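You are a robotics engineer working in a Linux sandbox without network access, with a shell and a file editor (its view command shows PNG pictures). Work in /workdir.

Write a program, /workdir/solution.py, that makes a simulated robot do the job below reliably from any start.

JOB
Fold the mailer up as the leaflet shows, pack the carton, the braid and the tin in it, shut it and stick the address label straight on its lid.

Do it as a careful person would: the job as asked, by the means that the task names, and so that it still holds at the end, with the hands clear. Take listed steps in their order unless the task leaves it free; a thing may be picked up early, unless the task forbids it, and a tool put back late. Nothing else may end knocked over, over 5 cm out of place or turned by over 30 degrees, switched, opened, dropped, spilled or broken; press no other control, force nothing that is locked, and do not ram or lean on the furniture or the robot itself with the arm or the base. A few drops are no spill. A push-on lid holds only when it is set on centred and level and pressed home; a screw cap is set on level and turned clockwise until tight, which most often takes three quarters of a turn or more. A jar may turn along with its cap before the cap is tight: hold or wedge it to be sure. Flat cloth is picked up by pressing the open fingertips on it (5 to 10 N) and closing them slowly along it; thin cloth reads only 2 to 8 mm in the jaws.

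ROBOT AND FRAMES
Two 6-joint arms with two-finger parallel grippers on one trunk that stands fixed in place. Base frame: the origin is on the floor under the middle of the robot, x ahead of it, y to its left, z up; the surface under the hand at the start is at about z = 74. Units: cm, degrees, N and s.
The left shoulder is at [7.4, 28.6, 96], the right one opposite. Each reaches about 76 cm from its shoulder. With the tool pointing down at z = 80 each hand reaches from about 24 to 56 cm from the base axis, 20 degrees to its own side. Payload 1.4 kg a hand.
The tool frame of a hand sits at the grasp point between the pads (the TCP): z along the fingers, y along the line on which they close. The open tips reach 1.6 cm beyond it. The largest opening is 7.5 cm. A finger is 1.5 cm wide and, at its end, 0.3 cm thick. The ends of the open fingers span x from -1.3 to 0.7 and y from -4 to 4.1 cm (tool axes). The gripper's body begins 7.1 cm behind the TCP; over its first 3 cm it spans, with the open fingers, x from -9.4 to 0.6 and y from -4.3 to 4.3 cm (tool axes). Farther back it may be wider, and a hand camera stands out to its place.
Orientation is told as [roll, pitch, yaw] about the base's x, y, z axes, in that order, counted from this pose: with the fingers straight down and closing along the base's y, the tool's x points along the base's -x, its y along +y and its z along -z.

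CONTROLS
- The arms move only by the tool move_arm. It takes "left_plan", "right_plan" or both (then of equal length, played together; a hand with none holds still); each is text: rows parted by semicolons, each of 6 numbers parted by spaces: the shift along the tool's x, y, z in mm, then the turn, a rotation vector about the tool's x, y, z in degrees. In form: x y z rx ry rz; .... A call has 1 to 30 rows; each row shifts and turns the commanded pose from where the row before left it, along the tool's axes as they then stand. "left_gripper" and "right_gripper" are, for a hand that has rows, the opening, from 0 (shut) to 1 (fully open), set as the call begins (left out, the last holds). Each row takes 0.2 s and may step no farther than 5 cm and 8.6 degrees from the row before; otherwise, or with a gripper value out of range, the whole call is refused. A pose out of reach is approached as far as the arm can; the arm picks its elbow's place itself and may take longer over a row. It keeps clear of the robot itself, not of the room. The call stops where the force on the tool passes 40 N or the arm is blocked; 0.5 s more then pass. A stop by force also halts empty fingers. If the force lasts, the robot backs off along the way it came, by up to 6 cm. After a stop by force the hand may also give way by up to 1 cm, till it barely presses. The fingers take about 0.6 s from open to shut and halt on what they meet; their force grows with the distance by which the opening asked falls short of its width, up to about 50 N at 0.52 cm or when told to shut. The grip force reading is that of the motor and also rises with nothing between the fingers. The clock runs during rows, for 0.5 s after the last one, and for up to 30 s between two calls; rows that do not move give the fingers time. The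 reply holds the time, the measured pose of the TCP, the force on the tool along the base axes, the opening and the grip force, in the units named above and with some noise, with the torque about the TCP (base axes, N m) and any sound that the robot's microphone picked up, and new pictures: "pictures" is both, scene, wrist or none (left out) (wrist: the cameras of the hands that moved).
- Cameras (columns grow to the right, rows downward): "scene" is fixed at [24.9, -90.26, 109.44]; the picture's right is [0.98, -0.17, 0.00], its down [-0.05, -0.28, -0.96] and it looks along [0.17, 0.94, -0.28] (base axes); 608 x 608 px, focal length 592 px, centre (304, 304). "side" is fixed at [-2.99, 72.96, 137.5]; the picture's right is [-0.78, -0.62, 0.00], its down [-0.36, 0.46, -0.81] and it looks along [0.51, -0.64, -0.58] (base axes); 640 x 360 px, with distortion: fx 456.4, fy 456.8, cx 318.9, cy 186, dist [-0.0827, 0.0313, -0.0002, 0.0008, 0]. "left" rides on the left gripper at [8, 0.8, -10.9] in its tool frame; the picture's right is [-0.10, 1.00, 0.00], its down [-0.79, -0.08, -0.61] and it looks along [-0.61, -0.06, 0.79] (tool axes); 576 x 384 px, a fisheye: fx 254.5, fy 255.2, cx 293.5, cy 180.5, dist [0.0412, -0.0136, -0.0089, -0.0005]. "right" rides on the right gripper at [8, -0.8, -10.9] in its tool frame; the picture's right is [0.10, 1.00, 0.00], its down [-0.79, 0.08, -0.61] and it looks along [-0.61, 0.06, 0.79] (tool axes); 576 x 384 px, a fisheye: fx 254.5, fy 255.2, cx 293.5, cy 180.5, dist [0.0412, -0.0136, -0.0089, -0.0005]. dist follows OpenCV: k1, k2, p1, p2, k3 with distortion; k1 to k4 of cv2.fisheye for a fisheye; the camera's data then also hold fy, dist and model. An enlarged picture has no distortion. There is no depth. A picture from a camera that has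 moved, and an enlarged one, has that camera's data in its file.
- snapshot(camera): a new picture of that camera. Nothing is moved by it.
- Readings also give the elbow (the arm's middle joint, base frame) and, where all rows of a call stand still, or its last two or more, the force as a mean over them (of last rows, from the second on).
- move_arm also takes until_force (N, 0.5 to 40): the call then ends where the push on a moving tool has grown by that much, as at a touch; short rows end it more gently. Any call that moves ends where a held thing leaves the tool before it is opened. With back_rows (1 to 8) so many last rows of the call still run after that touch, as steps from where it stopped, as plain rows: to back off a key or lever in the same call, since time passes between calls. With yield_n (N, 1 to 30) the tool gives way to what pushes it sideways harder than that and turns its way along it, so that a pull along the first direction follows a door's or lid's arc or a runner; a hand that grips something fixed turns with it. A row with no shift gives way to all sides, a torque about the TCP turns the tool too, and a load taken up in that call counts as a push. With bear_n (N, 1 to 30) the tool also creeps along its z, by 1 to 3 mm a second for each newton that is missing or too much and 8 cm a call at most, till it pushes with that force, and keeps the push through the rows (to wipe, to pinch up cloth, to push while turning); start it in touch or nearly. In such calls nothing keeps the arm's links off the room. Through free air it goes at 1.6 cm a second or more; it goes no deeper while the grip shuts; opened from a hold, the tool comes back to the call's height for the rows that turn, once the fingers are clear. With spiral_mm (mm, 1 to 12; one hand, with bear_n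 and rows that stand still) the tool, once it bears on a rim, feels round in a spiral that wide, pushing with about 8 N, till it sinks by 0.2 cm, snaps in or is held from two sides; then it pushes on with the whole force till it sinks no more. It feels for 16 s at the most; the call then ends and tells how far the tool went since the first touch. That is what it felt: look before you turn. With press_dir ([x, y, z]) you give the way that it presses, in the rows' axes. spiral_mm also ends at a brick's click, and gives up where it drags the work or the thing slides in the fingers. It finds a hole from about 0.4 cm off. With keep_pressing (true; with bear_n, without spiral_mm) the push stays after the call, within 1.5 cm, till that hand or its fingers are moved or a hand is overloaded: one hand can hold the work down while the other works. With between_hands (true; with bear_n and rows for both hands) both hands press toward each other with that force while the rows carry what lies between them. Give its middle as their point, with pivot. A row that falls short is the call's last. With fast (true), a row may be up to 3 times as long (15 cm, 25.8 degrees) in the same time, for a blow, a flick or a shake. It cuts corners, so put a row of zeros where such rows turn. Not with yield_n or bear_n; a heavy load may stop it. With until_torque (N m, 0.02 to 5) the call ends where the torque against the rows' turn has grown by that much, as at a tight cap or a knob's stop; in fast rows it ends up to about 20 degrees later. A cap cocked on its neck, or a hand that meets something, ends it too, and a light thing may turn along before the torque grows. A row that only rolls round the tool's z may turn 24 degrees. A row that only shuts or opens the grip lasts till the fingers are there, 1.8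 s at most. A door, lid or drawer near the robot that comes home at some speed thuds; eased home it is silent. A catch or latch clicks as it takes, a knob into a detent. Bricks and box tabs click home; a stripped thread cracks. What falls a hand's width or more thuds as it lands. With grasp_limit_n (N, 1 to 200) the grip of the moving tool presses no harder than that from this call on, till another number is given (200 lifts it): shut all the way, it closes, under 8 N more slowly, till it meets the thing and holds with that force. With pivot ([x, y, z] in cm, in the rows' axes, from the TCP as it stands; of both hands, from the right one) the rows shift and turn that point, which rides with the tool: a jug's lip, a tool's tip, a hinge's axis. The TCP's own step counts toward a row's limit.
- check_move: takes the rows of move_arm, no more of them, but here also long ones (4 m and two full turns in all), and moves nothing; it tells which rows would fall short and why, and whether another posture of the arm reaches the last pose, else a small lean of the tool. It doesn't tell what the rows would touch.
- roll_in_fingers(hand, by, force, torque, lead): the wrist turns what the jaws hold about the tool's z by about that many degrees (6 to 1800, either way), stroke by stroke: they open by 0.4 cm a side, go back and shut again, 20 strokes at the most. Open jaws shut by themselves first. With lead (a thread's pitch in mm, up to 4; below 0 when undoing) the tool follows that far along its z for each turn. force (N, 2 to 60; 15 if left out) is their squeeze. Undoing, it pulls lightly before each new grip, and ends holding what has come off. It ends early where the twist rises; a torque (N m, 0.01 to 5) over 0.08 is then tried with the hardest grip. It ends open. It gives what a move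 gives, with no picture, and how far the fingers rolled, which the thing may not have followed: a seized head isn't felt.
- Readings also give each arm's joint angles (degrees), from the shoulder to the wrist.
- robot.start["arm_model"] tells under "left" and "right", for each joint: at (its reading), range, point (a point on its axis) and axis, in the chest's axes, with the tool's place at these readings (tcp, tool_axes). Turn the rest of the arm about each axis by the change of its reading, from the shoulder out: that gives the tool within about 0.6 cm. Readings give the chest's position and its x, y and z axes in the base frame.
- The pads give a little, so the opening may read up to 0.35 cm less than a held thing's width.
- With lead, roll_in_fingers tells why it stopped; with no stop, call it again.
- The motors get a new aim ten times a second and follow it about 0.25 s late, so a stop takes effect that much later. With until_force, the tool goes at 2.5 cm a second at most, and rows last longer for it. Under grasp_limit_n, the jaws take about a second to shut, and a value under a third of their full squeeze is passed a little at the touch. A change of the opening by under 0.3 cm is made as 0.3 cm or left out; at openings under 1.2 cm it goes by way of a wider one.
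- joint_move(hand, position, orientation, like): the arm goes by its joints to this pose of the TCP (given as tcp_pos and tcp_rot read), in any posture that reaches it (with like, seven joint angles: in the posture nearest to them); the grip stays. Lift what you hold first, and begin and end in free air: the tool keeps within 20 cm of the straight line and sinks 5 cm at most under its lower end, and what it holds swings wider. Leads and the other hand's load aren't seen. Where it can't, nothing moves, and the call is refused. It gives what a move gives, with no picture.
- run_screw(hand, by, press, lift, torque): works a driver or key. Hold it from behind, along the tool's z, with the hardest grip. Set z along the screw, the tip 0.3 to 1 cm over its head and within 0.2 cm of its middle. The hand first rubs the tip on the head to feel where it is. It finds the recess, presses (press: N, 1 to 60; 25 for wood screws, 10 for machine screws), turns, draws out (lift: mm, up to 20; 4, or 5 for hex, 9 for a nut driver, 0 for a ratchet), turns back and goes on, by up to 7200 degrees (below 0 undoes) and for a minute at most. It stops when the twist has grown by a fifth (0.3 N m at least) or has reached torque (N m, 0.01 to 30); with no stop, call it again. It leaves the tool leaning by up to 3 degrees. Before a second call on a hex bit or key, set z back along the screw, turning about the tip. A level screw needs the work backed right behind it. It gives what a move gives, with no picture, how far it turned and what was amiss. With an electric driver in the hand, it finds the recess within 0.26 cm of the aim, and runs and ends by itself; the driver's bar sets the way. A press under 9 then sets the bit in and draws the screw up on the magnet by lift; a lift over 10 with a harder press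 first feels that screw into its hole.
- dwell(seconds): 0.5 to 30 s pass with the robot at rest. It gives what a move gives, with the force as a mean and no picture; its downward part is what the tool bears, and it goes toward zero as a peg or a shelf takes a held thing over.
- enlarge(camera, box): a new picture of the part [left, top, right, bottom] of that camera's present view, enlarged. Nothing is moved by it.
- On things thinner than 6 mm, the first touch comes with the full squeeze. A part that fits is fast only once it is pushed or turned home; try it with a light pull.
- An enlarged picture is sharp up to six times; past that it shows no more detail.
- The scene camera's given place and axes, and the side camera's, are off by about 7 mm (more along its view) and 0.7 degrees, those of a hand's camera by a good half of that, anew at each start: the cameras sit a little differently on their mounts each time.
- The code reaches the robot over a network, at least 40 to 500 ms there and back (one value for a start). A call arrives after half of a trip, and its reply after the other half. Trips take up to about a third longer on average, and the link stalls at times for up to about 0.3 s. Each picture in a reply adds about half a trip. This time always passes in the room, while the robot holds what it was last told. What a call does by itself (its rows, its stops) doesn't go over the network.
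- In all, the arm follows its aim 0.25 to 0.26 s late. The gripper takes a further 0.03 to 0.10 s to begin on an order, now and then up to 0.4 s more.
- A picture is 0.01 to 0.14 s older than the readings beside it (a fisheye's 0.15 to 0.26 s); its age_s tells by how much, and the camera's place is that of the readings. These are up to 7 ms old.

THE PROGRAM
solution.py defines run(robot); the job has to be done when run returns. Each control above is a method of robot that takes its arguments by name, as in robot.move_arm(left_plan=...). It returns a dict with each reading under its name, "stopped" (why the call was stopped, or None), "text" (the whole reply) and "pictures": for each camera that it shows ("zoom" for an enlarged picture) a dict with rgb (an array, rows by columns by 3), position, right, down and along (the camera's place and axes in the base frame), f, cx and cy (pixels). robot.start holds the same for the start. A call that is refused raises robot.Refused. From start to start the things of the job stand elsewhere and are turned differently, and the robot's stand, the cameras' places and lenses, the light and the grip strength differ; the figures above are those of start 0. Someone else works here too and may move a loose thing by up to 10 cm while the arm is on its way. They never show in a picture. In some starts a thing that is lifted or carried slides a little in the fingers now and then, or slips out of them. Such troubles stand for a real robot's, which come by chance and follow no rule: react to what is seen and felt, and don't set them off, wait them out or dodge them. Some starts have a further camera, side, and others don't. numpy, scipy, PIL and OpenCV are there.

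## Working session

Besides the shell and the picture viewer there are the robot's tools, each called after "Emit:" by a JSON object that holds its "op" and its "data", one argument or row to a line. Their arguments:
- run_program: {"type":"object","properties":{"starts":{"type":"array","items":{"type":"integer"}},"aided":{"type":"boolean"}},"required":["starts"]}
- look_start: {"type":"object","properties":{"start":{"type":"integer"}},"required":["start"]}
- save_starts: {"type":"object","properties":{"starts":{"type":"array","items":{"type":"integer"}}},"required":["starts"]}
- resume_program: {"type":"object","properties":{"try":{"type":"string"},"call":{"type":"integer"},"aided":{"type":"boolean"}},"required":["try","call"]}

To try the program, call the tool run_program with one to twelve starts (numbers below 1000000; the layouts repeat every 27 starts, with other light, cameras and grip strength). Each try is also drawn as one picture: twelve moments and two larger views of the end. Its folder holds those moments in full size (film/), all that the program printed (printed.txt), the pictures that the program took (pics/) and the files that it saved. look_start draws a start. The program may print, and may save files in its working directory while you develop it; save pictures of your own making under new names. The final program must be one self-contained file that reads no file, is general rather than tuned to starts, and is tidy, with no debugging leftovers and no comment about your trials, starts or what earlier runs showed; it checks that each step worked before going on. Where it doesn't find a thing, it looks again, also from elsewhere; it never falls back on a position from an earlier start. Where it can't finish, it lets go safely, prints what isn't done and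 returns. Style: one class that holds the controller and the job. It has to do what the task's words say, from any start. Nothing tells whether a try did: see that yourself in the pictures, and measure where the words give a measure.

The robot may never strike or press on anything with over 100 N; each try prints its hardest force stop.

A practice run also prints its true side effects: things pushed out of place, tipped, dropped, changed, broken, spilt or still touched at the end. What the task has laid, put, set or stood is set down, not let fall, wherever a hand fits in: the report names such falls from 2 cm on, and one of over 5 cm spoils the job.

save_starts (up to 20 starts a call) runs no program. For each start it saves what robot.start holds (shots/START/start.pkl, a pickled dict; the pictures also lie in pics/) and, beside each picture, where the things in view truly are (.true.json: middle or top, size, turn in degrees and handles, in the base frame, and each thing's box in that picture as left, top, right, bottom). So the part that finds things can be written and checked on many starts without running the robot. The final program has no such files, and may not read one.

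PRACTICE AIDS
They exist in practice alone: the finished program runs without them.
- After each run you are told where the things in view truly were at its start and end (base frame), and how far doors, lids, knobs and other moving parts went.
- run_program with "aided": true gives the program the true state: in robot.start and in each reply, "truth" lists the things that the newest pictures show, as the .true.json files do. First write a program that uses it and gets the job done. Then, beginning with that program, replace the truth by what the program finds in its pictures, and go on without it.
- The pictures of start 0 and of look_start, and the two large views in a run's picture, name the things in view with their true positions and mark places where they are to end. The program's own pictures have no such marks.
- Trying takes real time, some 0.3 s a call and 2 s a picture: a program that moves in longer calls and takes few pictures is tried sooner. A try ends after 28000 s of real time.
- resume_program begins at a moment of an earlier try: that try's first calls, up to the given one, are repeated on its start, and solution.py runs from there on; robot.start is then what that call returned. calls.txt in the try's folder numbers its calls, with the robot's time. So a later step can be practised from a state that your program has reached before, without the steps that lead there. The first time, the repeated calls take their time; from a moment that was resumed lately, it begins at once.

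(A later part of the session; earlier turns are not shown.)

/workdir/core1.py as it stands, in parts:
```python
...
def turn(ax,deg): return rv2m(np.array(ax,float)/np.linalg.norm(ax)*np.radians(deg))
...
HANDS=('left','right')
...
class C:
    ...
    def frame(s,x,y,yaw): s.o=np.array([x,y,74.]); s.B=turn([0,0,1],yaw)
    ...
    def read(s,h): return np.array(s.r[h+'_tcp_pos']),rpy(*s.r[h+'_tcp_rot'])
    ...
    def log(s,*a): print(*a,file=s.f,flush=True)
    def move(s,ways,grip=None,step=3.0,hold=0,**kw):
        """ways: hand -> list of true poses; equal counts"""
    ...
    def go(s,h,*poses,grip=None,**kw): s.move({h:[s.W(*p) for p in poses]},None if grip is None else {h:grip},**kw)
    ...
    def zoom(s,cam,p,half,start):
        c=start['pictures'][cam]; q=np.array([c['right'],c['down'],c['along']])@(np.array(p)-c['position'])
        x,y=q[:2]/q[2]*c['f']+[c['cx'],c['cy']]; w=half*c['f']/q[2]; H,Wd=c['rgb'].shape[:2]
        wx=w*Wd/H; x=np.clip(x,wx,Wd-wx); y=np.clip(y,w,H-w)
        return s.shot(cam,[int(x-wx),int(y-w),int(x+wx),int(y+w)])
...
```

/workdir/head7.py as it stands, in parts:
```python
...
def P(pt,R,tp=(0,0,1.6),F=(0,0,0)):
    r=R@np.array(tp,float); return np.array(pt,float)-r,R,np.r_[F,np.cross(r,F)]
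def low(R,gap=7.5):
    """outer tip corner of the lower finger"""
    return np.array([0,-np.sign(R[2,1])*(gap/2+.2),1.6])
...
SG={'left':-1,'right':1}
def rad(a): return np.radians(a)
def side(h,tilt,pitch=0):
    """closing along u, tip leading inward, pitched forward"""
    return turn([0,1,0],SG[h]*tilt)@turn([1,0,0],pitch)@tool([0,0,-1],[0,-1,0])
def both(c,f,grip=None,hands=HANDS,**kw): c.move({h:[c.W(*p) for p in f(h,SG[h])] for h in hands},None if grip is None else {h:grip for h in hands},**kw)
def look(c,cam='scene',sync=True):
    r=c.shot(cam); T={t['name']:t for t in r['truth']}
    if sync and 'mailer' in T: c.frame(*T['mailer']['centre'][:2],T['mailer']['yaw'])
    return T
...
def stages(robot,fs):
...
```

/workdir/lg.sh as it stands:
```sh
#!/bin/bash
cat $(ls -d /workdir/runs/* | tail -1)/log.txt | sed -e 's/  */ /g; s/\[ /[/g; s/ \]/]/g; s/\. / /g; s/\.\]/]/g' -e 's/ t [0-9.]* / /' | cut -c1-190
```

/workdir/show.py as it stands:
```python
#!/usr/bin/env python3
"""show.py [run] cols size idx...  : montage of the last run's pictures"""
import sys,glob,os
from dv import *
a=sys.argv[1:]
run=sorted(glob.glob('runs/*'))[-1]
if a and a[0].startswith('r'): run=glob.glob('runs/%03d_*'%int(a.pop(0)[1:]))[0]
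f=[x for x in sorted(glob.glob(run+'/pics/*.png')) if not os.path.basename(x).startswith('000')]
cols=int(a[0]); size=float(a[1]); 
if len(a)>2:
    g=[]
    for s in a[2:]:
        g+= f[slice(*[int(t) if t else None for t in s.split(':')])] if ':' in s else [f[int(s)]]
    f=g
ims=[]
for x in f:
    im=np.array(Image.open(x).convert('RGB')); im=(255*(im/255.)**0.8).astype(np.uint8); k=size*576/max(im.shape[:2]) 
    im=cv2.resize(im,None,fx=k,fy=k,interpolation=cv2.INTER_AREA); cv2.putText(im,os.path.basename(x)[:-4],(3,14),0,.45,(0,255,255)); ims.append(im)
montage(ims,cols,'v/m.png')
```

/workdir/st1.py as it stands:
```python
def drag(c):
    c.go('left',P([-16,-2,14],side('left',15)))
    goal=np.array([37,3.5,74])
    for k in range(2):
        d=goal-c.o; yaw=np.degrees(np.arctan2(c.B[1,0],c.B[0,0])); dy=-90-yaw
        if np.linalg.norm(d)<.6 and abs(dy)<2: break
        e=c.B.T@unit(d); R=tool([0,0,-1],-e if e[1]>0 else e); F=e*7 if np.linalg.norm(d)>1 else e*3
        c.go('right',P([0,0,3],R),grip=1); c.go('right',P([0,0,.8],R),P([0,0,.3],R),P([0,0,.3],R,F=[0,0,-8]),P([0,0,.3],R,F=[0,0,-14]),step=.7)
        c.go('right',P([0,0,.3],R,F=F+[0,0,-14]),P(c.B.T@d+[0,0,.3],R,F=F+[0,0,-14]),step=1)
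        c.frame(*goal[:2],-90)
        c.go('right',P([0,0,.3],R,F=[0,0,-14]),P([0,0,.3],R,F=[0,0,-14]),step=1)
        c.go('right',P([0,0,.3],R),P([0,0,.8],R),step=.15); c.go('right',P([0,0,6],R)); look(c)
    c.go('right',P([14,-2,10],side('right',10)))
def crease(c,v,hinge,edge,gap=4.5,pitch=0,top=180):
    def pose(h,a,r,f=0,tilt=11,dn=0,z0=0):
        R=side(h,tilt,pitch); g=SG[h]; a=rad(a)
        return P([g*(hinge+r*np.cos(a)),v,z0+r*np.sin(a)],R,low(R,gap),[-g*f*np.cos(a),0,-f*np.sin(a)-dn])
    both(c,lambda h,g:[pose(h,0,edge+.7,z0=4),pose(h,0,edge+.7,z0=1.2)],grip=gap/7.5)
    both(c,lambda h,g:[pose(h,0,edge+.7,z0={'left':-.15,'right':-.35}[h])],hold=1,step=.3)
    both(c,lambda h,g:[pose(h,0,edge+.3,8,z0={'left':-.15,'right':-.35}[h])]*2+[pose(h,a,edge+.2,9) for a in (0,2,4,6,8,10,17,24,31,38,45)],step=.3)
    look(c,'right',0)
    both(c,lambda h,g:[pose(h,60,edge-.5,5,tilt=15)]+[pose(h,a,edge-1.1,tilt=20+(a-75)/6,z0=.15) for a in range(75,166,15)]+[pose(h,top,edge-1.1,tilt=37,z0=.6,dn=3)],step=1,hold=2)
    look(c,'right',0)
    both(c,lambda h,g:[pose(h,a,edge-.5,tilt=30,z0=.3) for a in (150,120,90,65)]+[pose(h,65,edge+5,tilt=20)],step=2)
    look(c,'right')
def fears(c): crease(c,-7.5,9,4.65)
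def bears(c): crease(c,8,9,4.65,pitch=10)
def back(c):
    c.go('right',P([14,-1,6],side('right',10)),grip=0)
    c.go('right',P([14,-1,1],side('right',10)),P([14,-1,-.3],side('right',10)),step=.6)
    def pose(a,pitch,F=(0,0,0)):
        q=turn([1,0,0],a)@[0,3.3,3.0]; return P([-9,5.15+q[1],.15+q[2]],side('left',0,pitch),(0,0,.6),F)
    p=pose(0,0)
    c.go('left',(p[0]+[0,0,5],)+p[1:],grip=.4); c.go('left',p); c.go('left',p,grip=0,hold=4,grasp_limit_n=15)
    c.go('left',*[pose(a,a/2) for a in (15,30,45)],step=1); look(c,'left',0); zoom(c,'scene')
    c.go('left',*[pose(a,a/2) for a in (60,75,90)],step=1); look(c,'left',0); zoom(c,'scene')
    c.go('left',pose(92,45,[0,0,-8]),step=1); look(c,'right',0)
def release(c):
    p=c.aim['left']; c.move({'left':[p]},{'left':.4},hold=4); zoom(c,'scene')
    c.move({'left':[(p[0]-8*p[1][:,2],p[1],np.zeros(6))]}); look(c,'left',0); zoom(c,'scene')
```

```bash
cd /workdir && ./lg.sh | sed 's/aim \[[^]]*\] //; s/ rot \[[^]]*\]//; s/ g [0-9.]*//'
```

```text
== a1 from call 17
18 l err [0.09 0.09 0.1] F [0 0 1] 
18 r err [0.25 0.1 0.07] F [1 -2 2] 
19 l err [0.06 -0.02 0.2] F [-1 -0 6] 
19 r err [0.2 0.05 0.3] F [2 -3 9] 
20 l err [0.71 0.26 0.34] F [-8 3 -3] 
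20 r err [-0.18 -0.06 0.09] F [8 -0 -3] 
21 l err [0.64 0.33 0.23] F [-6 1 -3] 
21 r err [-0.19 -0.06 0.12] F [9 0 -4] 
 T lfe=8.3 rfe=7.9 [[36.1, 2.7, 74.2], -82.0, 0]
23 l err [0.67 0.3 0.12] F [-8 1 -2] 
23 r err [-0.14 -0.04 -0.04] F [8 1 -2] 
 T lfe=12.0 rfe=11.0 [[36.1, 2.7, 74.2], -82.0, 0]
25 l err [0.56 0.36 0.1] F [-7 1 -2] 
25 r err [-0.14 -0.03 -0.09] F [9 1 -1] 
 T lfe=16.7 rfe=15.7 [[36.1, 2.7, 74.2], -82.0, 0]
27 l err [-0.05 -0.13 -0.17] F [1 -0 -4] 
27 r err [0.2 -0.06 -0.23] F [-1 -0 -2] 
 T lfe=2.1 rfe=1.4 [[36.1, 2.9, 74.2], -83.0, 0]
== a2 from call 29
30 l err [-0.19 -0.02 -0.06] F [1 -0 2] 
30 r err [0.15 -0.04 0.08] F [0 -0 2] 
31 l err [-0 0.01 0.2] F [-1 1 8] 
31 r err [0.1 0.01 0.3] F [1 0 9] 
32 l err [0.64 0.29 0.22] F [-6 2 -3] 
32 r err [-0.23 -0.08 0.15] F [8 4 -1] 
33 l err [0.46 0.31 -0.08] F [-7 -0 -2] 
33 r err [-0.22 0.05 0.07] F [7 -2 0] 
 T lfe=18.2 rfe=21.5 [[36.3, 2.9, 74.2], -82.0, 0]
35 l err [0.42 0.3 -0.02] F [-6 1 -1] 
35 r err [-0.09 -0.01 -0.19] F [6 2 -1] 
 T lfe=32.2 rfe=30.5 [[36.3, 2.9, 74.2], -82.0, 0]
37 l err [1.14 0.68 -0.02] F [-2 -0 -1] 
37 r err [-0.93 0.26 -0.23] F [0 -0 -3] 
 T lfe=69.6 rfe=44.9 [[36.6, 3.8, 74.2], -83.0, 0]
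39 l err [-0.1 0.03 -0.16] F [2 4 -2] 
39 r err [0.23 -0.13 -0.07] F [-2 2 -1] 
 T lfe=33.0 rfe=19.3 riw=0.2 row=0.3 rwt=0.2 [[36.0, 3.3, 74.2], -81.0, 0]
== a3 from call 41
42 l err [0.02 0.01 -0.13] F [1 -1 2] 
42 r err [0.06 0.16 0.08] F [-0 4 -1] 
43 l err [-0.01 -0.06 0.15] F [-0 -3 6] 
43 r err [0.12 -0.05 0.37] F [1 -2 6] 
44 l err [0.51 0.11 0.25] F [-9 1 1] 
44 r err [-0.34 -0.06 0.1] F [11 -3 0] 
45 l err [0.5 0.08 0.18] F [-11 -3 1] 
45 r err [-0.32 -0.04 0.11] F [11 -6 2] 
 T lbe=9.0 llW=0.2 rbe=8.6 riw=0.2 rlW=0.3 row=0.2 rwt=0.2 [[36.1, 3.1, 74.2], -82.0, 0]
47 l err [3.33 0.67 0.17] F [-3 -3 1] 
47 r err [-3.18 0.46 -0.04] F [0 2 0] 
 T lbe=0.2 llW=0.2 rlW=0.3 row=0.2 rwt=0.2 [[36.1, 2.6, 74.2], -82.0, 0]
49 l err [3.36 0.57 -0.24] F [-3 -3 1] 
49 r err [-2.96 0.39 -0.43] F [3 -5 0] 
 T lbe=0.2 llW=0.2 rlW=0.3 row=0.2 rwt=0.2 [[36.1, 2.6, 74.2], -82.0, 0]
51 l err [3.22 0.37 -0.57] F [-3 -3 1] 
51 r err [-2.9 0.23 -0.77] F [2 -3 0] 
 T lbe=0.2 llW=0.2 rlW=0.3 row=0.2 rwt=0.2 [[36.1, 2.6, 74.2], -82.0, 0]
53 l err [-0.13 -0.07 -0.15] F [2 4 -1] 
53 r err [0.24 0.06 -0.05] F [-1 3 -1] 
 T lbe=0.2 llW=0.2 riw=0.2 rlW=0.3 row=0.2 rwt=0.2 [[36.1, 2.6, 74.2], -82.0, 0]
== end at call 55
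real 58.47663068771362
```

```bash
cd /workdir
python3 - <<'E'
s=open('st1.py').read()
a=s.index('def crease'); b=s.index('def fears')
s=s[:a]+'''def crease(c,v,hinge,edge,gap=4.5,pitch=0,top=180,fold=True):
    def pose(h,a,r,f=0,tilt=11,dn=0,z0=0):
        R=side(h,tilt,pitch); g=SG[h]; a=rad(a); tp=low(R,gap)*[1,gap/(gap+.4),1]+[.7*(pitch>3),0,0]
        return P([g*(hinge+r*np.cos(a)),v,z0+r*np.sin(a)],R,tp,[-g*f*np.cos(a),0,-f*np.sin(a)-dn])
    Z={'left':-.15,'right':-.35}
    both(c,lambda h,g:[pose(h,0,edge+.5,z0=4),pose(h,0,edge+.5,z0=1.2)],grip=gap/7.5)
    both(c,lambda h,g:[pose(h,0,edge+.5,z0=Z[h])]*2+[pose(h,0,edge+.1,8,z0=Z[h])]*2+[pose(h,a,edge,8) for a in (0,2,4,8,13,18,24)],step=.3)
    both(c,lambda h,g:[pose(h,24,edge),pose(h,22,edge+1),pose(h,0,edge+.7,z0=1.2)],step=1); look(c,'right')
    both(c,lambda h,g:[pose(h,0,edge+.7,z0=Z[h]/2)]*2+[pose(h,0,edge,5,z0=Z[h]/2)]*2+[pose(h,a,edge,f) for a,f in ((4,5),(10,5),(20,5),(30,4),(40,3))],step=.4)
    look(c,'right',0)
    if not fold: return
    both(c,lambda h,g:[pose(h,55,edge-.8,tilt=15)]+[pose(h,a,edge-1.1,tilt=20+(a-75)/6,z0=.15) for a in range(75,166,15)]+[pose(h,top,edge-1.1,tilt=37,z0=.6,dn=3)],step=1,hold=2)
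    look(c,'right',0)
    both(c,lambda h,g:[pose(h,a,edge-.5,tilt=30,z0=.3) for a in (150,120,90,65)]+[pose(h,65,edge+5,tilt=20)],step=2)
    look(c,'right')
'''+s[b:]
s=s.replace("p[0]-8*p[1][:,2]","p[0]+[0,0,7]").replace("pose(92,45,[0,0,-8])","pose(92,40,[0,0,-3])").replace("pose(a,a/2)","pose(a,a*.44)")
open('st1.py','w').write(s)
E
sed -i "s/ | cut/ -e 's\/aim \\\\[[^]]*\\\\] \/\/; s\/ rot \\\\[[^]]*\\\\]\/\/' | cut/" lg.sh; cat lg.sh
cat core1.py head7.py st1.py - > solution.py <<'E'
def run(robot): stages(robot,[drag,fears,bears,back,release])
E
```

```text
#!/bin/bash
cat $(ls -d /workdir/runs/* | tail -1)/log.txt | sed -e 's/  */ /g; s/\[ /[/g; s/ \]/]/g; s/\. / /g; s/\.\]/]/g' -e 's/ t [0-9.]* / /' -e 's/aim \[[^]]*\] //; s/ rot \[[^]]*\]//' | cut -c1-190
```

Emit:
{"op": "resume_program", "data": {
  "try": "018_start7",
  "call": 17,
  "aided": true
}}

```text
start 7: the program ran to its end; ended at 89 s after 42 calls; force stops 0; side effects: parcel right side is still touched; picture: runs/020_start7/film.png
truly, at the start (base frame, cm): mailer middle [33.7, 1.6, 74.1], turned -82.0 degrees; carton middle [42.6, -32.0, 75.2], turned 92.0 degrees; mailer inside top [34.1, 1.6, 74.3], turned -82.0 degrees; braid middle [34.4, -31.8, 75.2], turned 85.0 degrees; tin middle [26.1, -31.6, 75.2], turned 97.0 degrees; address label middle [36.9, 37.2, 81.5], turned -68.0 degrees; mailer front wall middle [25.0, 0.4, 74.1], turned to -0.0 degrees (shut 90.0, open 0.0); mailer left front ear middle [23.7, 11.6, 74.1], turned to -0.0 degrees (shut 90.0, open 0.0); mailer left outer wall middle [32.0, 14.5, 74.1], turned to -0.0 degrees (shut 90.0, open 0.0); mailer left wall top middle [31.5, 18.4, 74.1], turned to 0.0 degrees (shut 90.0, open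 0.0); mailer right front ear middle [26.6, -10.7, 74.1], turned to -0.0 degrees (shut 90.0, open 0.0); mailer right wall top middle [36.0, -15.3, 74.1], turned to 0.0 degrees (shut 90.0, open 0.0); mailer right inner wall middle [36.5, -19.1, 74.1], turned to 0.0 degrees (shut 90.0, open 0.0); mailer back wall middle [42.5, 2.7, 74.1], turned to -0.0 degrees (shut 90.0, open 0.0); mailer right outer wall middle [35.4, -11.3, 74.1], turned to -0.0 degrees (shut 90.0, open 0.0); mailer left back ear middle [40.8, 13.9, 74.1], turned to 0.0 degrees (shut 90.0, open 0.0)
truly, at the end (base frame, cm): mailer middle [35.2, 4.8, 74.2], turned -83.0 degrees; carton middle [42.6, -32.0, 75.2], turned 92.0 degrees; mailer inside top [35.6, 4.9, 74.3], turned -83.0 degrees; braid middle [34.4, -31.8, 75.2], turned 85.0 degrees; tin middle [26.1, -31.6, 75.2], turned 97.0 degrees; address label middle [36.9, 37.2, 81.5], turned -68.0 degrees; mailer right outer wall middle [36.8, -8.1, 74.1], turned to -0.0 degrees (shut 90.0, open 0.0); mailer right wall top middle [37.3, -12.0, 74.1], turned to 0.1 degrees (shut 90.0, open 0.0); mailer right inner wall middle [37.8, -15.9, 74.2], turned to 0.1 degrees (shut 90.0, open 0.0); mailer right front ear middle [28.0, -7.4, 74.2], turned to 2.4 degrees (shut 90.0, open 0.0); mailer right back ear middle [45.2, -5.3, 74.2], turned to 0.5 degrees (shut 90.0, open 0.0); mailer left outer wall middle [33.6, 17.7, 74.1], turned to -0.0 degrees (shut 90.0, open 0.0); mailer left back ear middle [42.4, 17.1, 74.2], turned to 0.0 degrees (shut 90.0, open 0.0); mailer left wall top middle [33.1, 21.7, 74.2], turned to 0.0 degrees (shut 90.0, open 0.0); mailer left front ear middle [25.2, 14.9, 74.2], turned to 1.3 degrees (shut 90.0, open 0.0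); mailer back wall middle [43.9, 5.9, 74.1], turned to -0.0 degrees (shut 90.0, open 0.0)
truly, parts that move: mailer front wall turns from 90 (shut) to 0 (open) degrees: -0 at the start, -0 to 0.1 on the way, 0 at the end; mailer left front ear turns from 90 (shut) to 0 (open) degrees: -0 at the start, -0.1 to 5.1 on the way, 1.3 at the end; mailer left outer wall turns from 90 (shut) to 0 (open) degrees: -0 at the start, -0 to -0 on the way, -0 at the end; mailer left wall top turns from 90 (shut) to 0 (open) degrees: 0 at the start, 0 to 0 on the way, 0 at the end; mailer right front ear turns from 90 (shut) to 0 (open) degrees: -0 at the start, -0 to 5.2 on the way, 2.4 at the end; mailer right wall top turns from 90 (shut) to 0 (open) degrees: 0 at the start, 0 to 0.1 on the way, 0.1 at the end; mailer right inner wall turns from 90 (shut) to 0 (open) degrees: 0 at the start, 0 to 0.1 on the way, 0.1 at the end; mailer back wall turns from 90 (shut) to 0 (open) degrees: -0 at the start, -0.1 to -0 on the way, -0 at the end
```

```bash
cd /workdir && ./lg.sh; python3 show.py 4 0.6 6:
```

```text
== fears from call 17
18 l err [0.09 0.13 0.11] F [-1 -1 2] g 4.5 
18 r err [0.26 0.12 0.1] F [1 -2 2] g 4.5 
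19 l err [2.21 0.83 0.43] F [-1 -1 -0] g 4.5 
19 r err [-1.86 0.42 0.27] F [0 1 -2] g 4.5 
20 l err [0.08 -0.08 0.08] F [-1 -2 2] g 4.5 
20 r err [-0.07 -0.14 0.13] F [-0 -0 2] g 4.5 
 T [[36.0, 3.0, 74.2], -83.0, 0]
22 l err [-0.73 -0.26 -0.24] F [-5 -1 -2] g 4.54 
22 r err [0.65 -0.1 -0.3] F [2 4 -2] g 4.54 
 T lfe=5.1 rfe=5.2 [[35.9, 2.8, 75.8], -84.0, 3]
24 l err [-0.32 -0.22 -0.16] F [-2 0 8] g 4.48 
24 r err [0.48 -0.02 -0.18] F [-0 -0 5] g 4.48 
 T lfe=1.2 rbe=0.2 rfe=2.4 [[35.5, 2.7, 74.2], -84.0, 0]
26 l err [-0 -0.07 -0.04] F [-1 -2 -1] g 4.5 
26 r err [0.15 -0.12 -0.06] F [1 0 -3] g 4.5 
 T lfe=1.2 rbe=0.2 rfe=2.4 [[35.5, 2.7, 74.2], -84.0, 0]
== bears from call 28
29 l err [-0.05 -0.12 0.2] F [0 -2 3] g 4.5 
29 r err [0.01 -0.03 0.06] F [-0 3 0] g 4.5 
30 l err [2.33 0.09 0.18] F [0 0 -2] g 4.5 
30 r err [-2.3 -0.06 0.03] F [-0 2 -3] g 4.5 
31 l err [-0.01 0.04 0.2] F [0 -0 2] g 4.5 
31 r err [-0.02 0.03 0.01] F [-1 -3 2] g 4.5 
 T rlW=0.3 [[35.3, 4.5, 74.2], -83.0, 0]
33 l err [0.71 -0.11 0.07] F [-3 -3 -2] g 4.5 
33 r err [-0.75 -0.21 -0.08] F [1 -2 -1] g 4.5 
 T rbe=0.5 rlW=0.3 [[35.2, 4.8, 74.2], -83.0, 0]
35 l err [-0.43 -0.27 -0.33] F [-1 0 4] g 4.48 
35 r err [0.37 -0.28 -0.28] F [1 -0 5] g 4.48 
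 T rbe=0.5 rlW=0.3 [[35.2, 4.8, 74.2], -83.0, 0]
37 l err [-0.1 -0.13 -0.1] F [-0 0 -3] g 4.5 
37 r err [-0.12 -0.08 -0.32] F [-0 1 -2] g 4.5 
 T rbe=0.5 rlW=0.3 [[35.2, 4.8, 74.2], -83.0, 0]
== back from call 39
40 r err [-0.1 -0.03 0.14] F [-1 6 -0] g 0.0 
41 r err [-0 0.03 0.5] F [-1 4 8] g 0.0 
42 l err [-0.07 -0.16 0.24] F [-3 -6 -1] g 3.0 
43 l err [0.02 0.1 0.09] F [-1 -2 1] g 3.0 
44 l err [-0.07 0.06 0.03] F [-1 -2 1] g 0.0 
45 l err [-0.16 -0.11 -0.13] F [3 4 -2] g 0.0 
 T rbe=0.5 rfe=2.4 [[35.2, 4.8, 74.2], -83.0, 0]
 T rbe=0.5 rfe=2.4 [[35.2, 4.8, 74.2], -83.0, 0]
48 l err [-0.07 -0.12 -0.06] F [1 1 -0] g 0.0 
 T lfe=1.3 rbe=0.5 rfe=2.4 [[35.2, 4.8, 74.2], -83.0, 0]
 T lfe=1.3 rbe=0.5 rfe=2.4 [[35.2, 4.8, 74.2], -83.0, 0]
51 l err [-0.29 -0.41 -0.34] F [-1 1 2] g 0.0 
 T lfe=1.3 rbe=0.5 rfe=2.4 [[35.2, 4.8, 74.2], -83.0, 0]
== release from call 53
54 l err [-0.37 -0.61 -0.51] F [-1 1 2] g 3.0 
 T lfe=1.3 rbe=0.5 rfe=2.4 [[35.2, 4.8, 74.2], -83.0, 0]
56 l err [-0.09 0.21 0.04] F [3 2 -0] g 3.0 
 T lfe=1.3 rbe=0.5 rfe=2.4 [[35.2, 4.8, 74.2], -83.0, 0]
 T lfe=1.3 rbe=0.5 rfe=2.4 [[35.2, 4.8, 74.2], -83.0, 0]
== end at call 59
real 77.97784876823425
```

View /workdir/v/m.png

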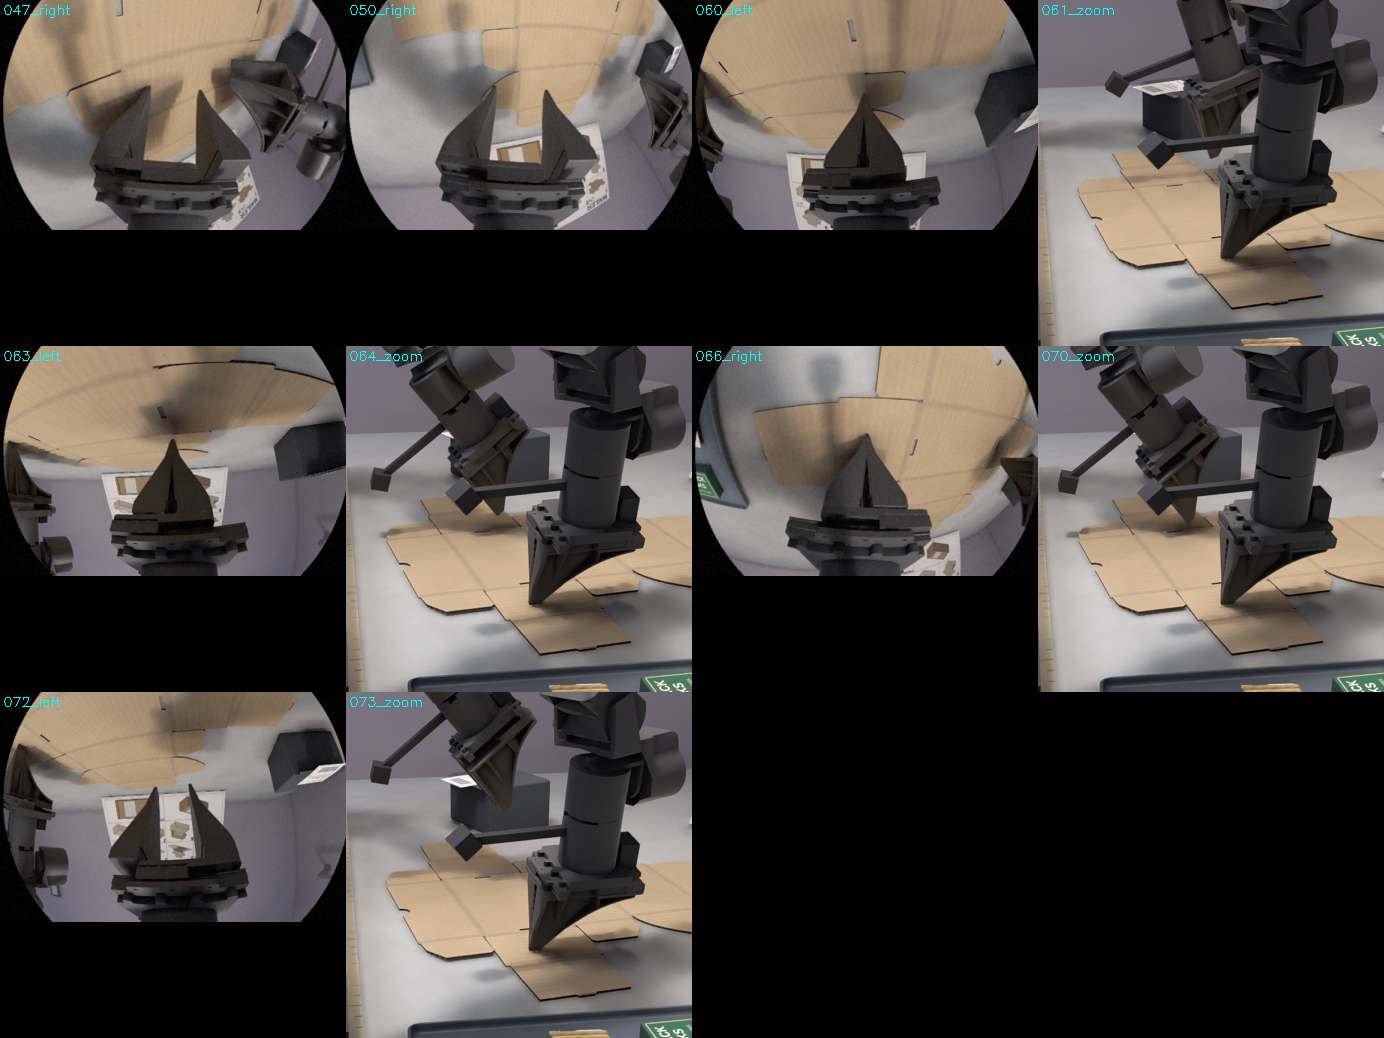

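```bash
cd /workdir
python3 - <<'E'
s=open('st1.py').read()
a=s.index('def crease')
s=s[:a]+'''OT={'left':'right','right':'left'}
Z={'left':.2,'right':0}
def hold(c,h,u,v,tilt=20,pitch=0,F=15,z=.3):
    R=side(h,tilt,pitch); tp=(.7*(pitch>3),0,1.6); z+=Z[h]
    c.go(h,P([u,v,z+8],R,tp),P([u,v,z+1],R,tp),grip=0); c.go(h,P([u,v,z-.2],R,tp),P([u,v,z-.1],R,tp,[0,0,-F]),step=.4)
    c.held=lambda: c.go(h,P([u,v,z],R,tp),P([u,v,z+8],R,tp))
def crease(c,h,v,hinge,edge,gap=4.5,pitch=0,top=180):
    g=SG[h]
    def pose(a,r,f=0,tilt=12,dn=0,z0=0):
        R=side(h,tilt,pitch); a=rad(a); tp=low(R,gap)*[1,gap/(gap+.4),1]+[.7*(pitch>3),0,0]
        return P([g*(hinge+r*np.cos(a)),v,z0+r*np.sin(a)],R,tp,[-g*f*np.cos(a),0,-f*np.sin(a)-dn])
    z=Z[h]-.35
    c.go(h,pose(0,edge+.5,z0=8),pose(0,edge+.5,z0=1.2),grip=gap/7.5)
    c.go(h,*[pose(0,edge+.5,z0=z)]*2,*[pose(0,edge+.1,9,z0=z)]*2,*[pose(a,edge,9) for a in (0,2,4,8,13,18,24,30,36)],step=.3)
    look(c,h,0)
    if not top: return pose
    c.go(h,pose(45,edge,5),pose(58,edge-.8,tilt=15),*[pose(a,edge-1.1,tilt=20+(a-75)/6,z0=.15) for a in range(75,166,15)],pose(top,edge-1.1,tilt=37,z0=.6,dn=3),step=1,hold=2)
    look(c,h,0)
    c.go(h,*[pose(a,edge-.5,tilt=30,z0=.3) for a in (150,120,90,65)],pose(65,edge+5,tilt=20),step=2)
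def ears(c,v,pitch):
    for h in ('right','left'):
        hold(c,OT[h],-SG[h]*2.5,v,25,pitch); crease(c,h,v,9,4.65,pitch=pitch); c.held(); look(c,h)
def fears(c): ears(c,-7.5,0)
def bears(c): ears(c,8,10)
def wall(c,h,s,p1):
    g=SG[h]; hold(c,OT[h],-g*7,-1,20)
    def pose(a,pitch,F=(0,0,0)):
        q=turn([1,0,0],s*a)@[0,s*3.3,3.0]; return P([g*9,s*5.15+q[1],.15+q[2]],side(h,0,pitch),(0,0,.6),F)
    p=pose(0,0)
    c.go(h,(p[0]+[0,0,6],)+p[1:],grip=.4); c.go(h,p); c.go(h,p,grip=0,hold=4,grasp_limit_n=15)
    c.go(h,*[pose(a,a*p1/90) for a in range(15,91,15)],pose(95,p1,[0,0,-2]),step=1); look(c,h,0); zoom(c,'scene')
    p=c.aim[h]; c.move({h:[p]},{h:.4},hold=4)
    c.move({h:[(p[0]+[0,0,9],p[1],np.zeros(6))]}); c.held(); zoom(c,'scene'); look(c,h)
    c.go(h,P([g*16,-2,14],side(h,15)))
def fwall(c): wall(c,'right',-1,0)
def bwall(c): wall(c,'left',1,35)
'''
open('st1.py','w').write(s)
E
cat core1.py head7.py st1.py - > solution.py <<'E'
def run(robot): stages(robot,[drag,fears,bears,fwall,bwall])
E
cat > lg.sh <<'E'
#!/bin/bash
# ./lg.sh [pattern]: log of the last run (T lines, stage marks, and matching lines)
cat $(ls -d /workdir/runs/* | tail -1)/log.txt | sed -e 's/  */ /g; s/\[ /[/g; s/ \]/]/g; s/\. / /g; s/\.\]/]/g' -e 's/ t [0-9.]* / /' -e 's/aim \[[^]]*\] //; s/ rot \[[^]]*\]//' | awk -v p="${1:-NONE}" '/^ T/{if(prev!="")print prev; print; prev=""; next} /^==|ERR|real|stop|short/||$0~p{print; prev=""; next} {prev=$0}' | cut -c1-190
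E
```

```text
(no output)
```

Emit:
{"op": "resume_program", "data": {
  "try": "018_start7",
  "call": 17,
  "aided": true
}}

```text
start 7: the program ran to its end; ended at 31 s after 3 calls; force stops 0; side effects: parcel front is still touched; picture: runs/021_start7/film.png
truly, at the start (base frame, cm): mailer middle [33.7, 1.6, 74.1], turned -82.0 degrees; carton middle [42.6, -32.0, 75.2], turned 92.0 degrees; mailer inside top [34.1, 1.6, 74.3], turned -82.0 degrees; braid middle [34.4, -31.8, 75.2], turned 85.0 degrees; tin middle [26.1, -31.6, 75.2], turned 97.0 degrees; address label middle [36.9, 37.2, 81.5], turned -68.0 degrees; mailer front wall middle [25.0, 0.4, 74.1], turned to -0.0 degrees (shut 90.0, open 0.0); mailer left front ear middle [23.7, 11.6, 74.1], turned to -0.0 degrees (shut 90.0, open 0.0); mailer left outer wall middle [32.0, 14.5, 74.1], turned to -0.0 degrees (shut 90.0, open 0.0); mailer left wall top middle [31.5, 18.4, 74.1], turned to 0.0 degrees (shut 90.0, open 0.0); mailer right front ear middle [26.6, -10.7, 74.1], turned to -0.0 degrees (shut 90.0, open 0.0); mailer right wall top middle [36.0, -15.3, 74.1], turned to 0.0 degrees (shut 90.0, open 0.0); mailer right inner wall middle [36.5, -19.1, 74.1], turned to 0.0 degrees (shut 90.0, open 0.0); mailer back wall middle [42.5, 2.7, 74.1], turned to -0.0 degrees (shut 90.0, open 0.0); mailer right outer wall middle [35.4, -11.3, 74.1], turned to -0.0 degrees (shut 90.0, open 0.0); mailer left back ear middle [40.8, 13.9, 74.1], turned to 0.0 degrees (shut 90.0, open 0.0)
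truly, at the end (base frame, cm): mailer middle [35.9, 2.9, 74.2], turned -83.0 degrees; carton middle [42.6, -32.0, 75.2], turned 92.0 degrees; mailer inside top [36.3, 2.9, 74.3], turned -83.0 degrees; braid middle [34.4, -31.8, 75.2], turned 85.0 degrees; tin middle [26.1, -31.6, 75.2], turned 97.0 degrees; address label middle [36.9, 37.2, 81.5], turned -68.0 degrees; mailer front wall middle [27.2, 1.8, 74.1], turned to -0.0 degrees (shut 90.0, open 0.0); mailer left front ear middle [26.0, 13.0, 74.2], turned to 0.0 degrees (shut 90.0, open 0.0); mailer right outer wall middle [37.5, -10.1, 74.2], turned to 0.0 degrees (shut 90.0, open 0.0); mailer right wall top middle [37.9, -14.0, 74.2], turned to -0.0 degrees (shut 90.0, open 0.0); mailer left outer wall middle [34.4, 15.8, 74.2], turned to 0.0 degrees (shut 90.0, open 0.0); mailer right inner wall middle [38.4, -17.9, 74.2], turned to -0.0 degrees (shut 90.0, open 0.0); mailer right front ear middle [28.7, -9.4, 74.2], turned to 0.0 degrees (shut 90.0, open 0.0); mailer left wall top middle [33.9, 19.7, 74.2], turned to 0.0 degrees (shut 90.0, open 0.0); mailer right back ear middle [45.8, -7.3, 74.2], turned to 0.0 degrees (shut 90.0, open 0.0); mailer back wall middle [44.7, 3.9, 74.2], turned to 0.0 degrees (shut 90.0, open 0.0)
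truly, parts that move: mailer front wall turns from 90 (shut) to 0 (open) degrees: -0 at the start, -0 to 0.1 on the way, -0 at the end; mailer left front ear turns from 90 (shut) to 0 (open) degrees: -0 at the start, -0 to -0 on the way, 0 at the end; mailer left outer wall turns from 90 (shut) to 0 (open) degrees: -0 at the start, -0 to -0 on the way, 0 at the end; mailer left wall top turns from 90 (shut) to 0 (open) degrees: 0 at the start, 0 to 0 on the way, 0 at the end; mailer right front ear turns from 90 (shut) to 0 (open) degrees: -0 at the start, -0 to -0 on the way, 0 at the end; mailer right wall top turns from 90 (shut) to 0 (open) degrees: 0 at the start, 0 to 0 on the way, -0 at the end; mailer right inner wall turns from 90 (shut) to 0 (open) degrees: 0 at the start, 0 to 0 on the way, -0 at the end; mailer back wall turns from 90 (shut) to 0 (open) degrees: -0 at the start, -0 to -0 on the way, 0 at the end
```

```bash
cd /workdir && ./lg.sh; python3 show.py 3 0.7 -6:
```

```text
== fears from call 17
19 l err [-0.31 -0.12 -0.26] F [-4 1 23] g 0.0 leftrm can: row 8 (row 8: the arm would meet the robot's body; short by 0.4 cm and 1
ERR stopped
 T [[35.9, 2.9, 74.2], -83.0, 0]
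== end at call 20
real 5.286564588546753
```

View /workdir/v/m.png

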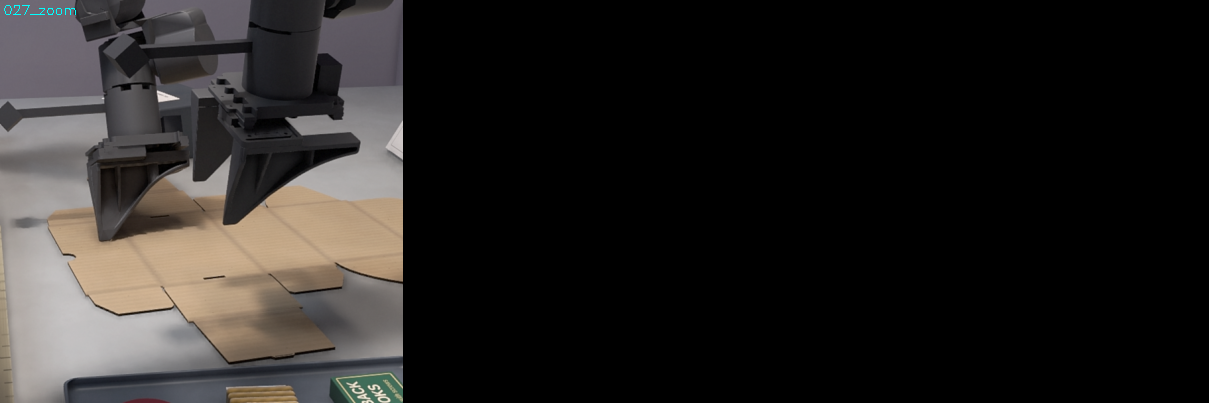

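```bash
cd /workdir && python3 - <<'E'
s=open('st1.py').read()
a=s.index('def drag'); b=s.index("OT=")
s='''def drag(c,goal=(38.5,3.5,-90)):
    for k in range(3):
        yaw=np.degrees(np.arctan2(c.B[1,0],c.B[0,0])); dy=goal[2]-yaw; d=np.r_[goal[:2],74]-c.o
        if np.linalg.norm(d)<.6 and abs(dy)<2: break
        c.frame(0,0,-90); B=c.B; c.frame(*(np.r_[goal[:2],74]-d)[:2],yaw); o=c.o
        def way(h,z,t,f=0,n=0):
            at=lambda t:o+d*t+turn([0,0,1],dy*(t-.5))@[0,-SG[h]*10,0]
            e=at(1)-at(0); p,R,w=P(at(t)+[0,0,.3+z+Z[h]],B@side(h,12),F=e/max(.5,np.linalg.norm(e))*f+[0,0,-n]); return p,R,w
        c.move({h:[way(h,5,0),way(h,1,0)] for h in HANDS},{h:0 for h in HANDS})
        c.move({h:[way(h,-.2,0),way(h,-.1,0,0,8),way(h,-.1,0,7,8)] for h in HANDS},step=.4)
        c.move({h:[way(h,-.1,1,7,8)] for h in HANDS},step=1,hold=1)
        c.move({h:[way(h,-.1,1,0,8),way(h,.3,1),way(h,1,1),way(h,8,1)] for h in HANDS}); look(c)
    both(c,lambda h,g:[P([g*14,-2,10],side(h,10))])
'''+s[b:]
open('st1.py','w').write(s)
E
cat core1.py head7.py st1.py - > solution.py <<'E'
def run(robot): stages(robot,[drag,fears,bears,fwall,bwall])
E
```

```text
(no output)
```

Emit:
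{"op": "run_program", "data": {
  "starts": [7],
  "aided": true
}}

```text
start 7: the program ran to its end; ended at 48 s after 24 calls; force stops 1, the hardest at 49 N; side effects: parcel front is still touched; picture: runs/022_start7/film.png
truly, at the start (base frame, cm): mailer middle [33.7, 1.6, 74.1], turned -82.0 degrees; carton middle [42.6, -32.0, 75.2], turned 92.0 degrees; mailer inside top [34.1, 1.6, 74.3], turned -82.0 degrees; braid middle [34.4, -31.8, 75.2], turned 85.0 degrees; tin middle [26.1, -31.6, 75.2], turned 97.0 degrees; address label middle [36.9, 37.2, 81.5], turned -68.0 degrees; mailer front wall middle [25.0, 0.4, 74.1], turned to -0.0 degrees (shut 90.0, open 0.0); mailer left front ear middle [23.7, 11.6, 74.1], turned to -0.0 degrees (shut 90.0, open 0.0); mailer left outer wall middle [32.0, 14.5, 74.1], turned to -0.0 degrees (shut 90.0, open 0.0); mailer left wall top middle [31.5, 18.4, 74.1], turned to 0.0 degrees (shut 90.0, open 0.0); mailer right front ear middle [26.6, -10.7, 74.1], turned to -0.0 degrees (shut 90.0, open 0.0); mailer right wall top middle [36.0, -15.3, 74.1], turned to 0.0 degrees (shut 90.0, open 0.0); mailer right inner wall middle [36.5, -19.1, 74.1], turned to 0.0 degrees (shut 90.0, open 0.0); mailer back wall middle [42.5, 2.7, 74.1], turned to -0.0 degrees (shut 90.0, open 0.0); mailer right outer wall middle [35.4, -11.3, 74.1], turned to -0.0 degrees (shut 90.0, open 0.0); mailer left back ear middle [40.8, 13.9, 74.1], turned to 0.0 degrees (shut 90.0, open 0.0)
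truly, at the end (base frame, cm): mailer middle [38.3, 2.8, 74.1], turned -89.0 degrees; carton middle [42.6, -32.0, 75.2], turned 92.0 degrees; mailer inside top [38.7, 2.9, 74.3], turned -89.0 degrees; braid middle [34.4, -31.8, 75.2], turned 85.0 degrees; tin middle [26.1, -31.6, 75.2], turned 97.0 degrees; address label middle [36.9, 37.2, 81.5], turned -68.0 degrees; mailer left front ear middle [29.4, 13.9, 74.5], turned to 9.5 degrees (shut 90.0, open 0.0); mailer front wall middle [29.5, 2.7, 74.1], turned to -0.0 degrees (shut 90.0, open 0.0); mailer right front ear middle [29.9, -8.5, 74.7], turned to 15.2 degrees (shut 90.0, open 0.0); mailer left outer wall middle [38.0, 15.8, 74.2], turned to 0.0 degrees (shut 90.0, open 0.0); mailer left wall top middle [37.9, 19.8, 74.2], turned to 0.1 degrees (shut 90.0, open 0.0); mailer left inner wall middle [37.9, 23.7, 74.2], turned to 0.0 degrees (shut 90.0, open 0.0); mailer right outer wall middle [38.6, -10.2, 74.2], turned to 0.0 degrees (shut 90.0, open 0.0); mailer right wall top middle [38.6, -14.1, 74.2], turned to 0.0 degrees (shut 90.0, open 0.0); mailer back wall middle [47.1, 3.0, 74.2], turned to -0.0 degrees (shut 90.0, open 0.0); mailer left back ear middle [46.7, 14.3, 74.2], turned to 0.0 degrees (shut 90.0, open 0.0)
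truly, parts that move: mailer front wall turns from 90 (shut) to 0 (open) degrees: -0 at the start, -0 to -0 on the way, -0 at the end; mailer left front ear turns from 90 (shut) to 0 (open) degrees: -0 at the start, -0 to 29.3 on the way, 9.5 at the end; mailer left outer wall turns from 90 (shut) to 0 (open) degrees: -0 at the start, -0 to -0 on the way, 0 at the end; mailer left wall top turns from 90 (shut) to 0 (open) degrees: 0 at the start, 0 to 0.1 on the way, 0.1 at the end; mailer right front ear turns from 90 (shut) to 0 (open) degrees: -0 at the start, -0 to 32.5 on the way, 15.2 at the end; mailer right wall top turns from 90 (shut) to 0 (open) degrees: 0 at the start, 0 to 0 on the way, 0 at the end; mailer right inner wall turns from 90 (shut) to 0 (open) degrees: 0 at the start, 0 to 0 on the way, -0 at the end; mailer back wall turns from 90 (shut) to 0 (open) degrees: -0 at the start, -0 to -0 on the way, -0 at the end
```

```bash
cd /workdir && ./lg.sh '^[34] '; python3 show.py 3 0.7 -6:
```

```text
== drag from call 0
3 l err [-0.43 1.75 -0.26] F [-2 -4 6] g 0.0 
3 r err [-0.29 2.15 0.05] F [2 -6 7] g 0.0 
4 l err [0.03 0.24 -0.33] F [1 3 -2] g 0.0 
4 r err [0.09 0.01 -0.43] F [0 1 -4] g 0.0 
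 T [[38.5, 3.3, 74.2], -90.0, 0]
== fears from call 7
11 r err [-0.26 0.05 -0.02] F [8 -2 -0] g 4.5 
 T rfe=32.5 [[38.5, 3.4, 74.2], -90.0, 0]
13 r err [0.48 -0.2 -0.24] F [1 0 6] g 4.45 
 T rfe=15.2 [[38.5, 3.5, 74.2], -90.0, 0]
16 l err [-0.14 -0.26 -0.15] F [-0 2 -2] g 0.0 
 T rfe=15.2 [[38.5, 3.4, 74.2], -90.0, 0]
21 l err [-0.01 -0.08 -0.27] F [-8 -1 -0] g 4.6 
 T lfe=29.3 rfe=15.2 [[38.5, 3.4, 74.2], -90.0, 0]
23 l err [-6.51 -1.34 -1.06] F [-2 3 6] g 4.54 stopped in row 13 (left hand): the force on the tool passed stopol passed its limit at 49 N (the readings are from after the stop); the command
ERR stopped
 T lfe=9.5 rfe=15.2 [[38.3, 2.8, 74.1], -89.0, 0]
== end at call 24
real 73.79745292663574
```

View /workdir/v/m.png

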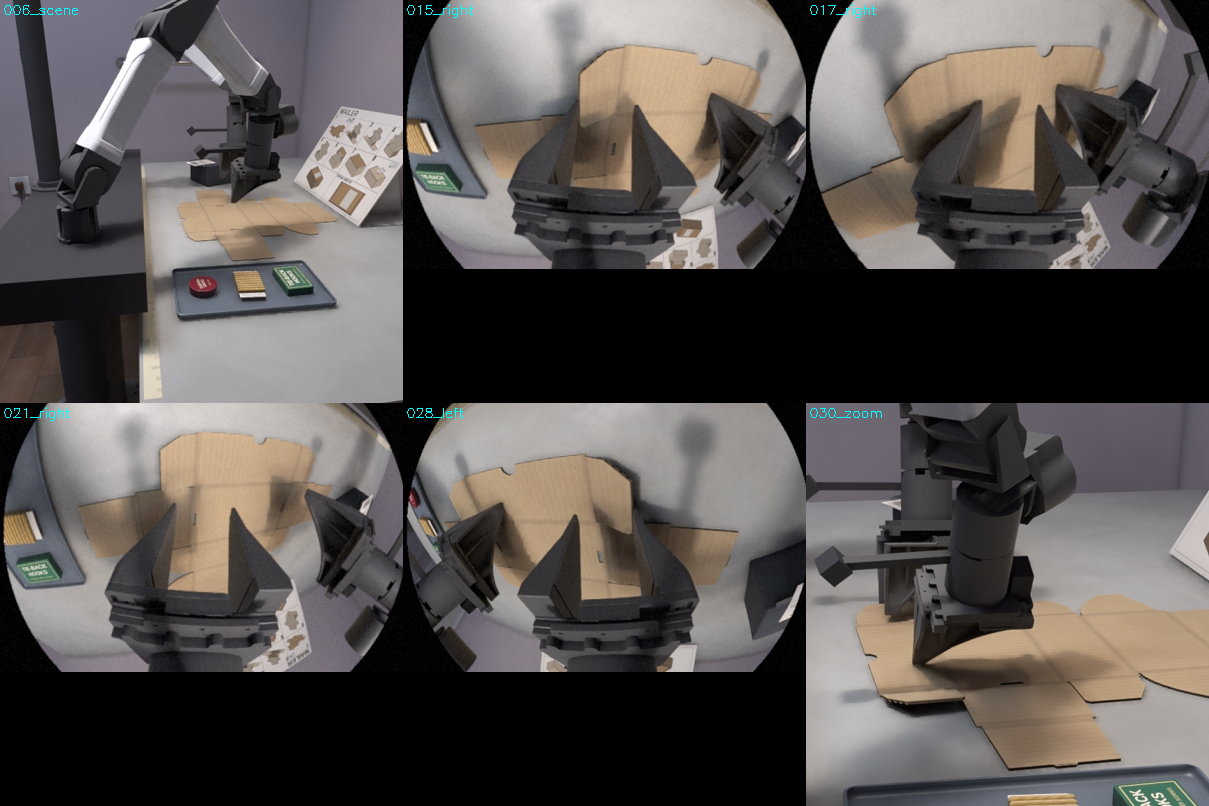

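```bash
cd /workdir
python3 - <<'E'
s=open('st1.py').read()
s=s.replace("(0,2,4,8,13,18,24,30,36)","(0,2,4,8,13,18,24,30,36,42)")
s=s.replace("c.go(h,pose(45,edge,5),pose(58,edge-.8,tilt=15),*[pose(a,edge-1.1,tilt=20+(a-75)/6,z0=.15) for a in range(75,166,15)]","c.go(h,pose(42,edge),pose(38,edge+1.2),pose(15,edge+1.2,tilt=20),pose(4,edge+.7,tilt=28),pose(8,edge-.4,tilt=28),*[pose(a,edge-.8,tilt=28) for a in (20,35,50)],*[pose(a,edge-1.1,tilt=28+(a-65)/12,z0=.15) for a in range(65,166,20)]")
open('st1.py','w').write(s)
E
cat core1.py head7.py st1.py - > solution.py <<'E'
def run(robot): stages(robot,[drag,fears,bears,fwall,bwall])
E
```

```text
(no output)
```

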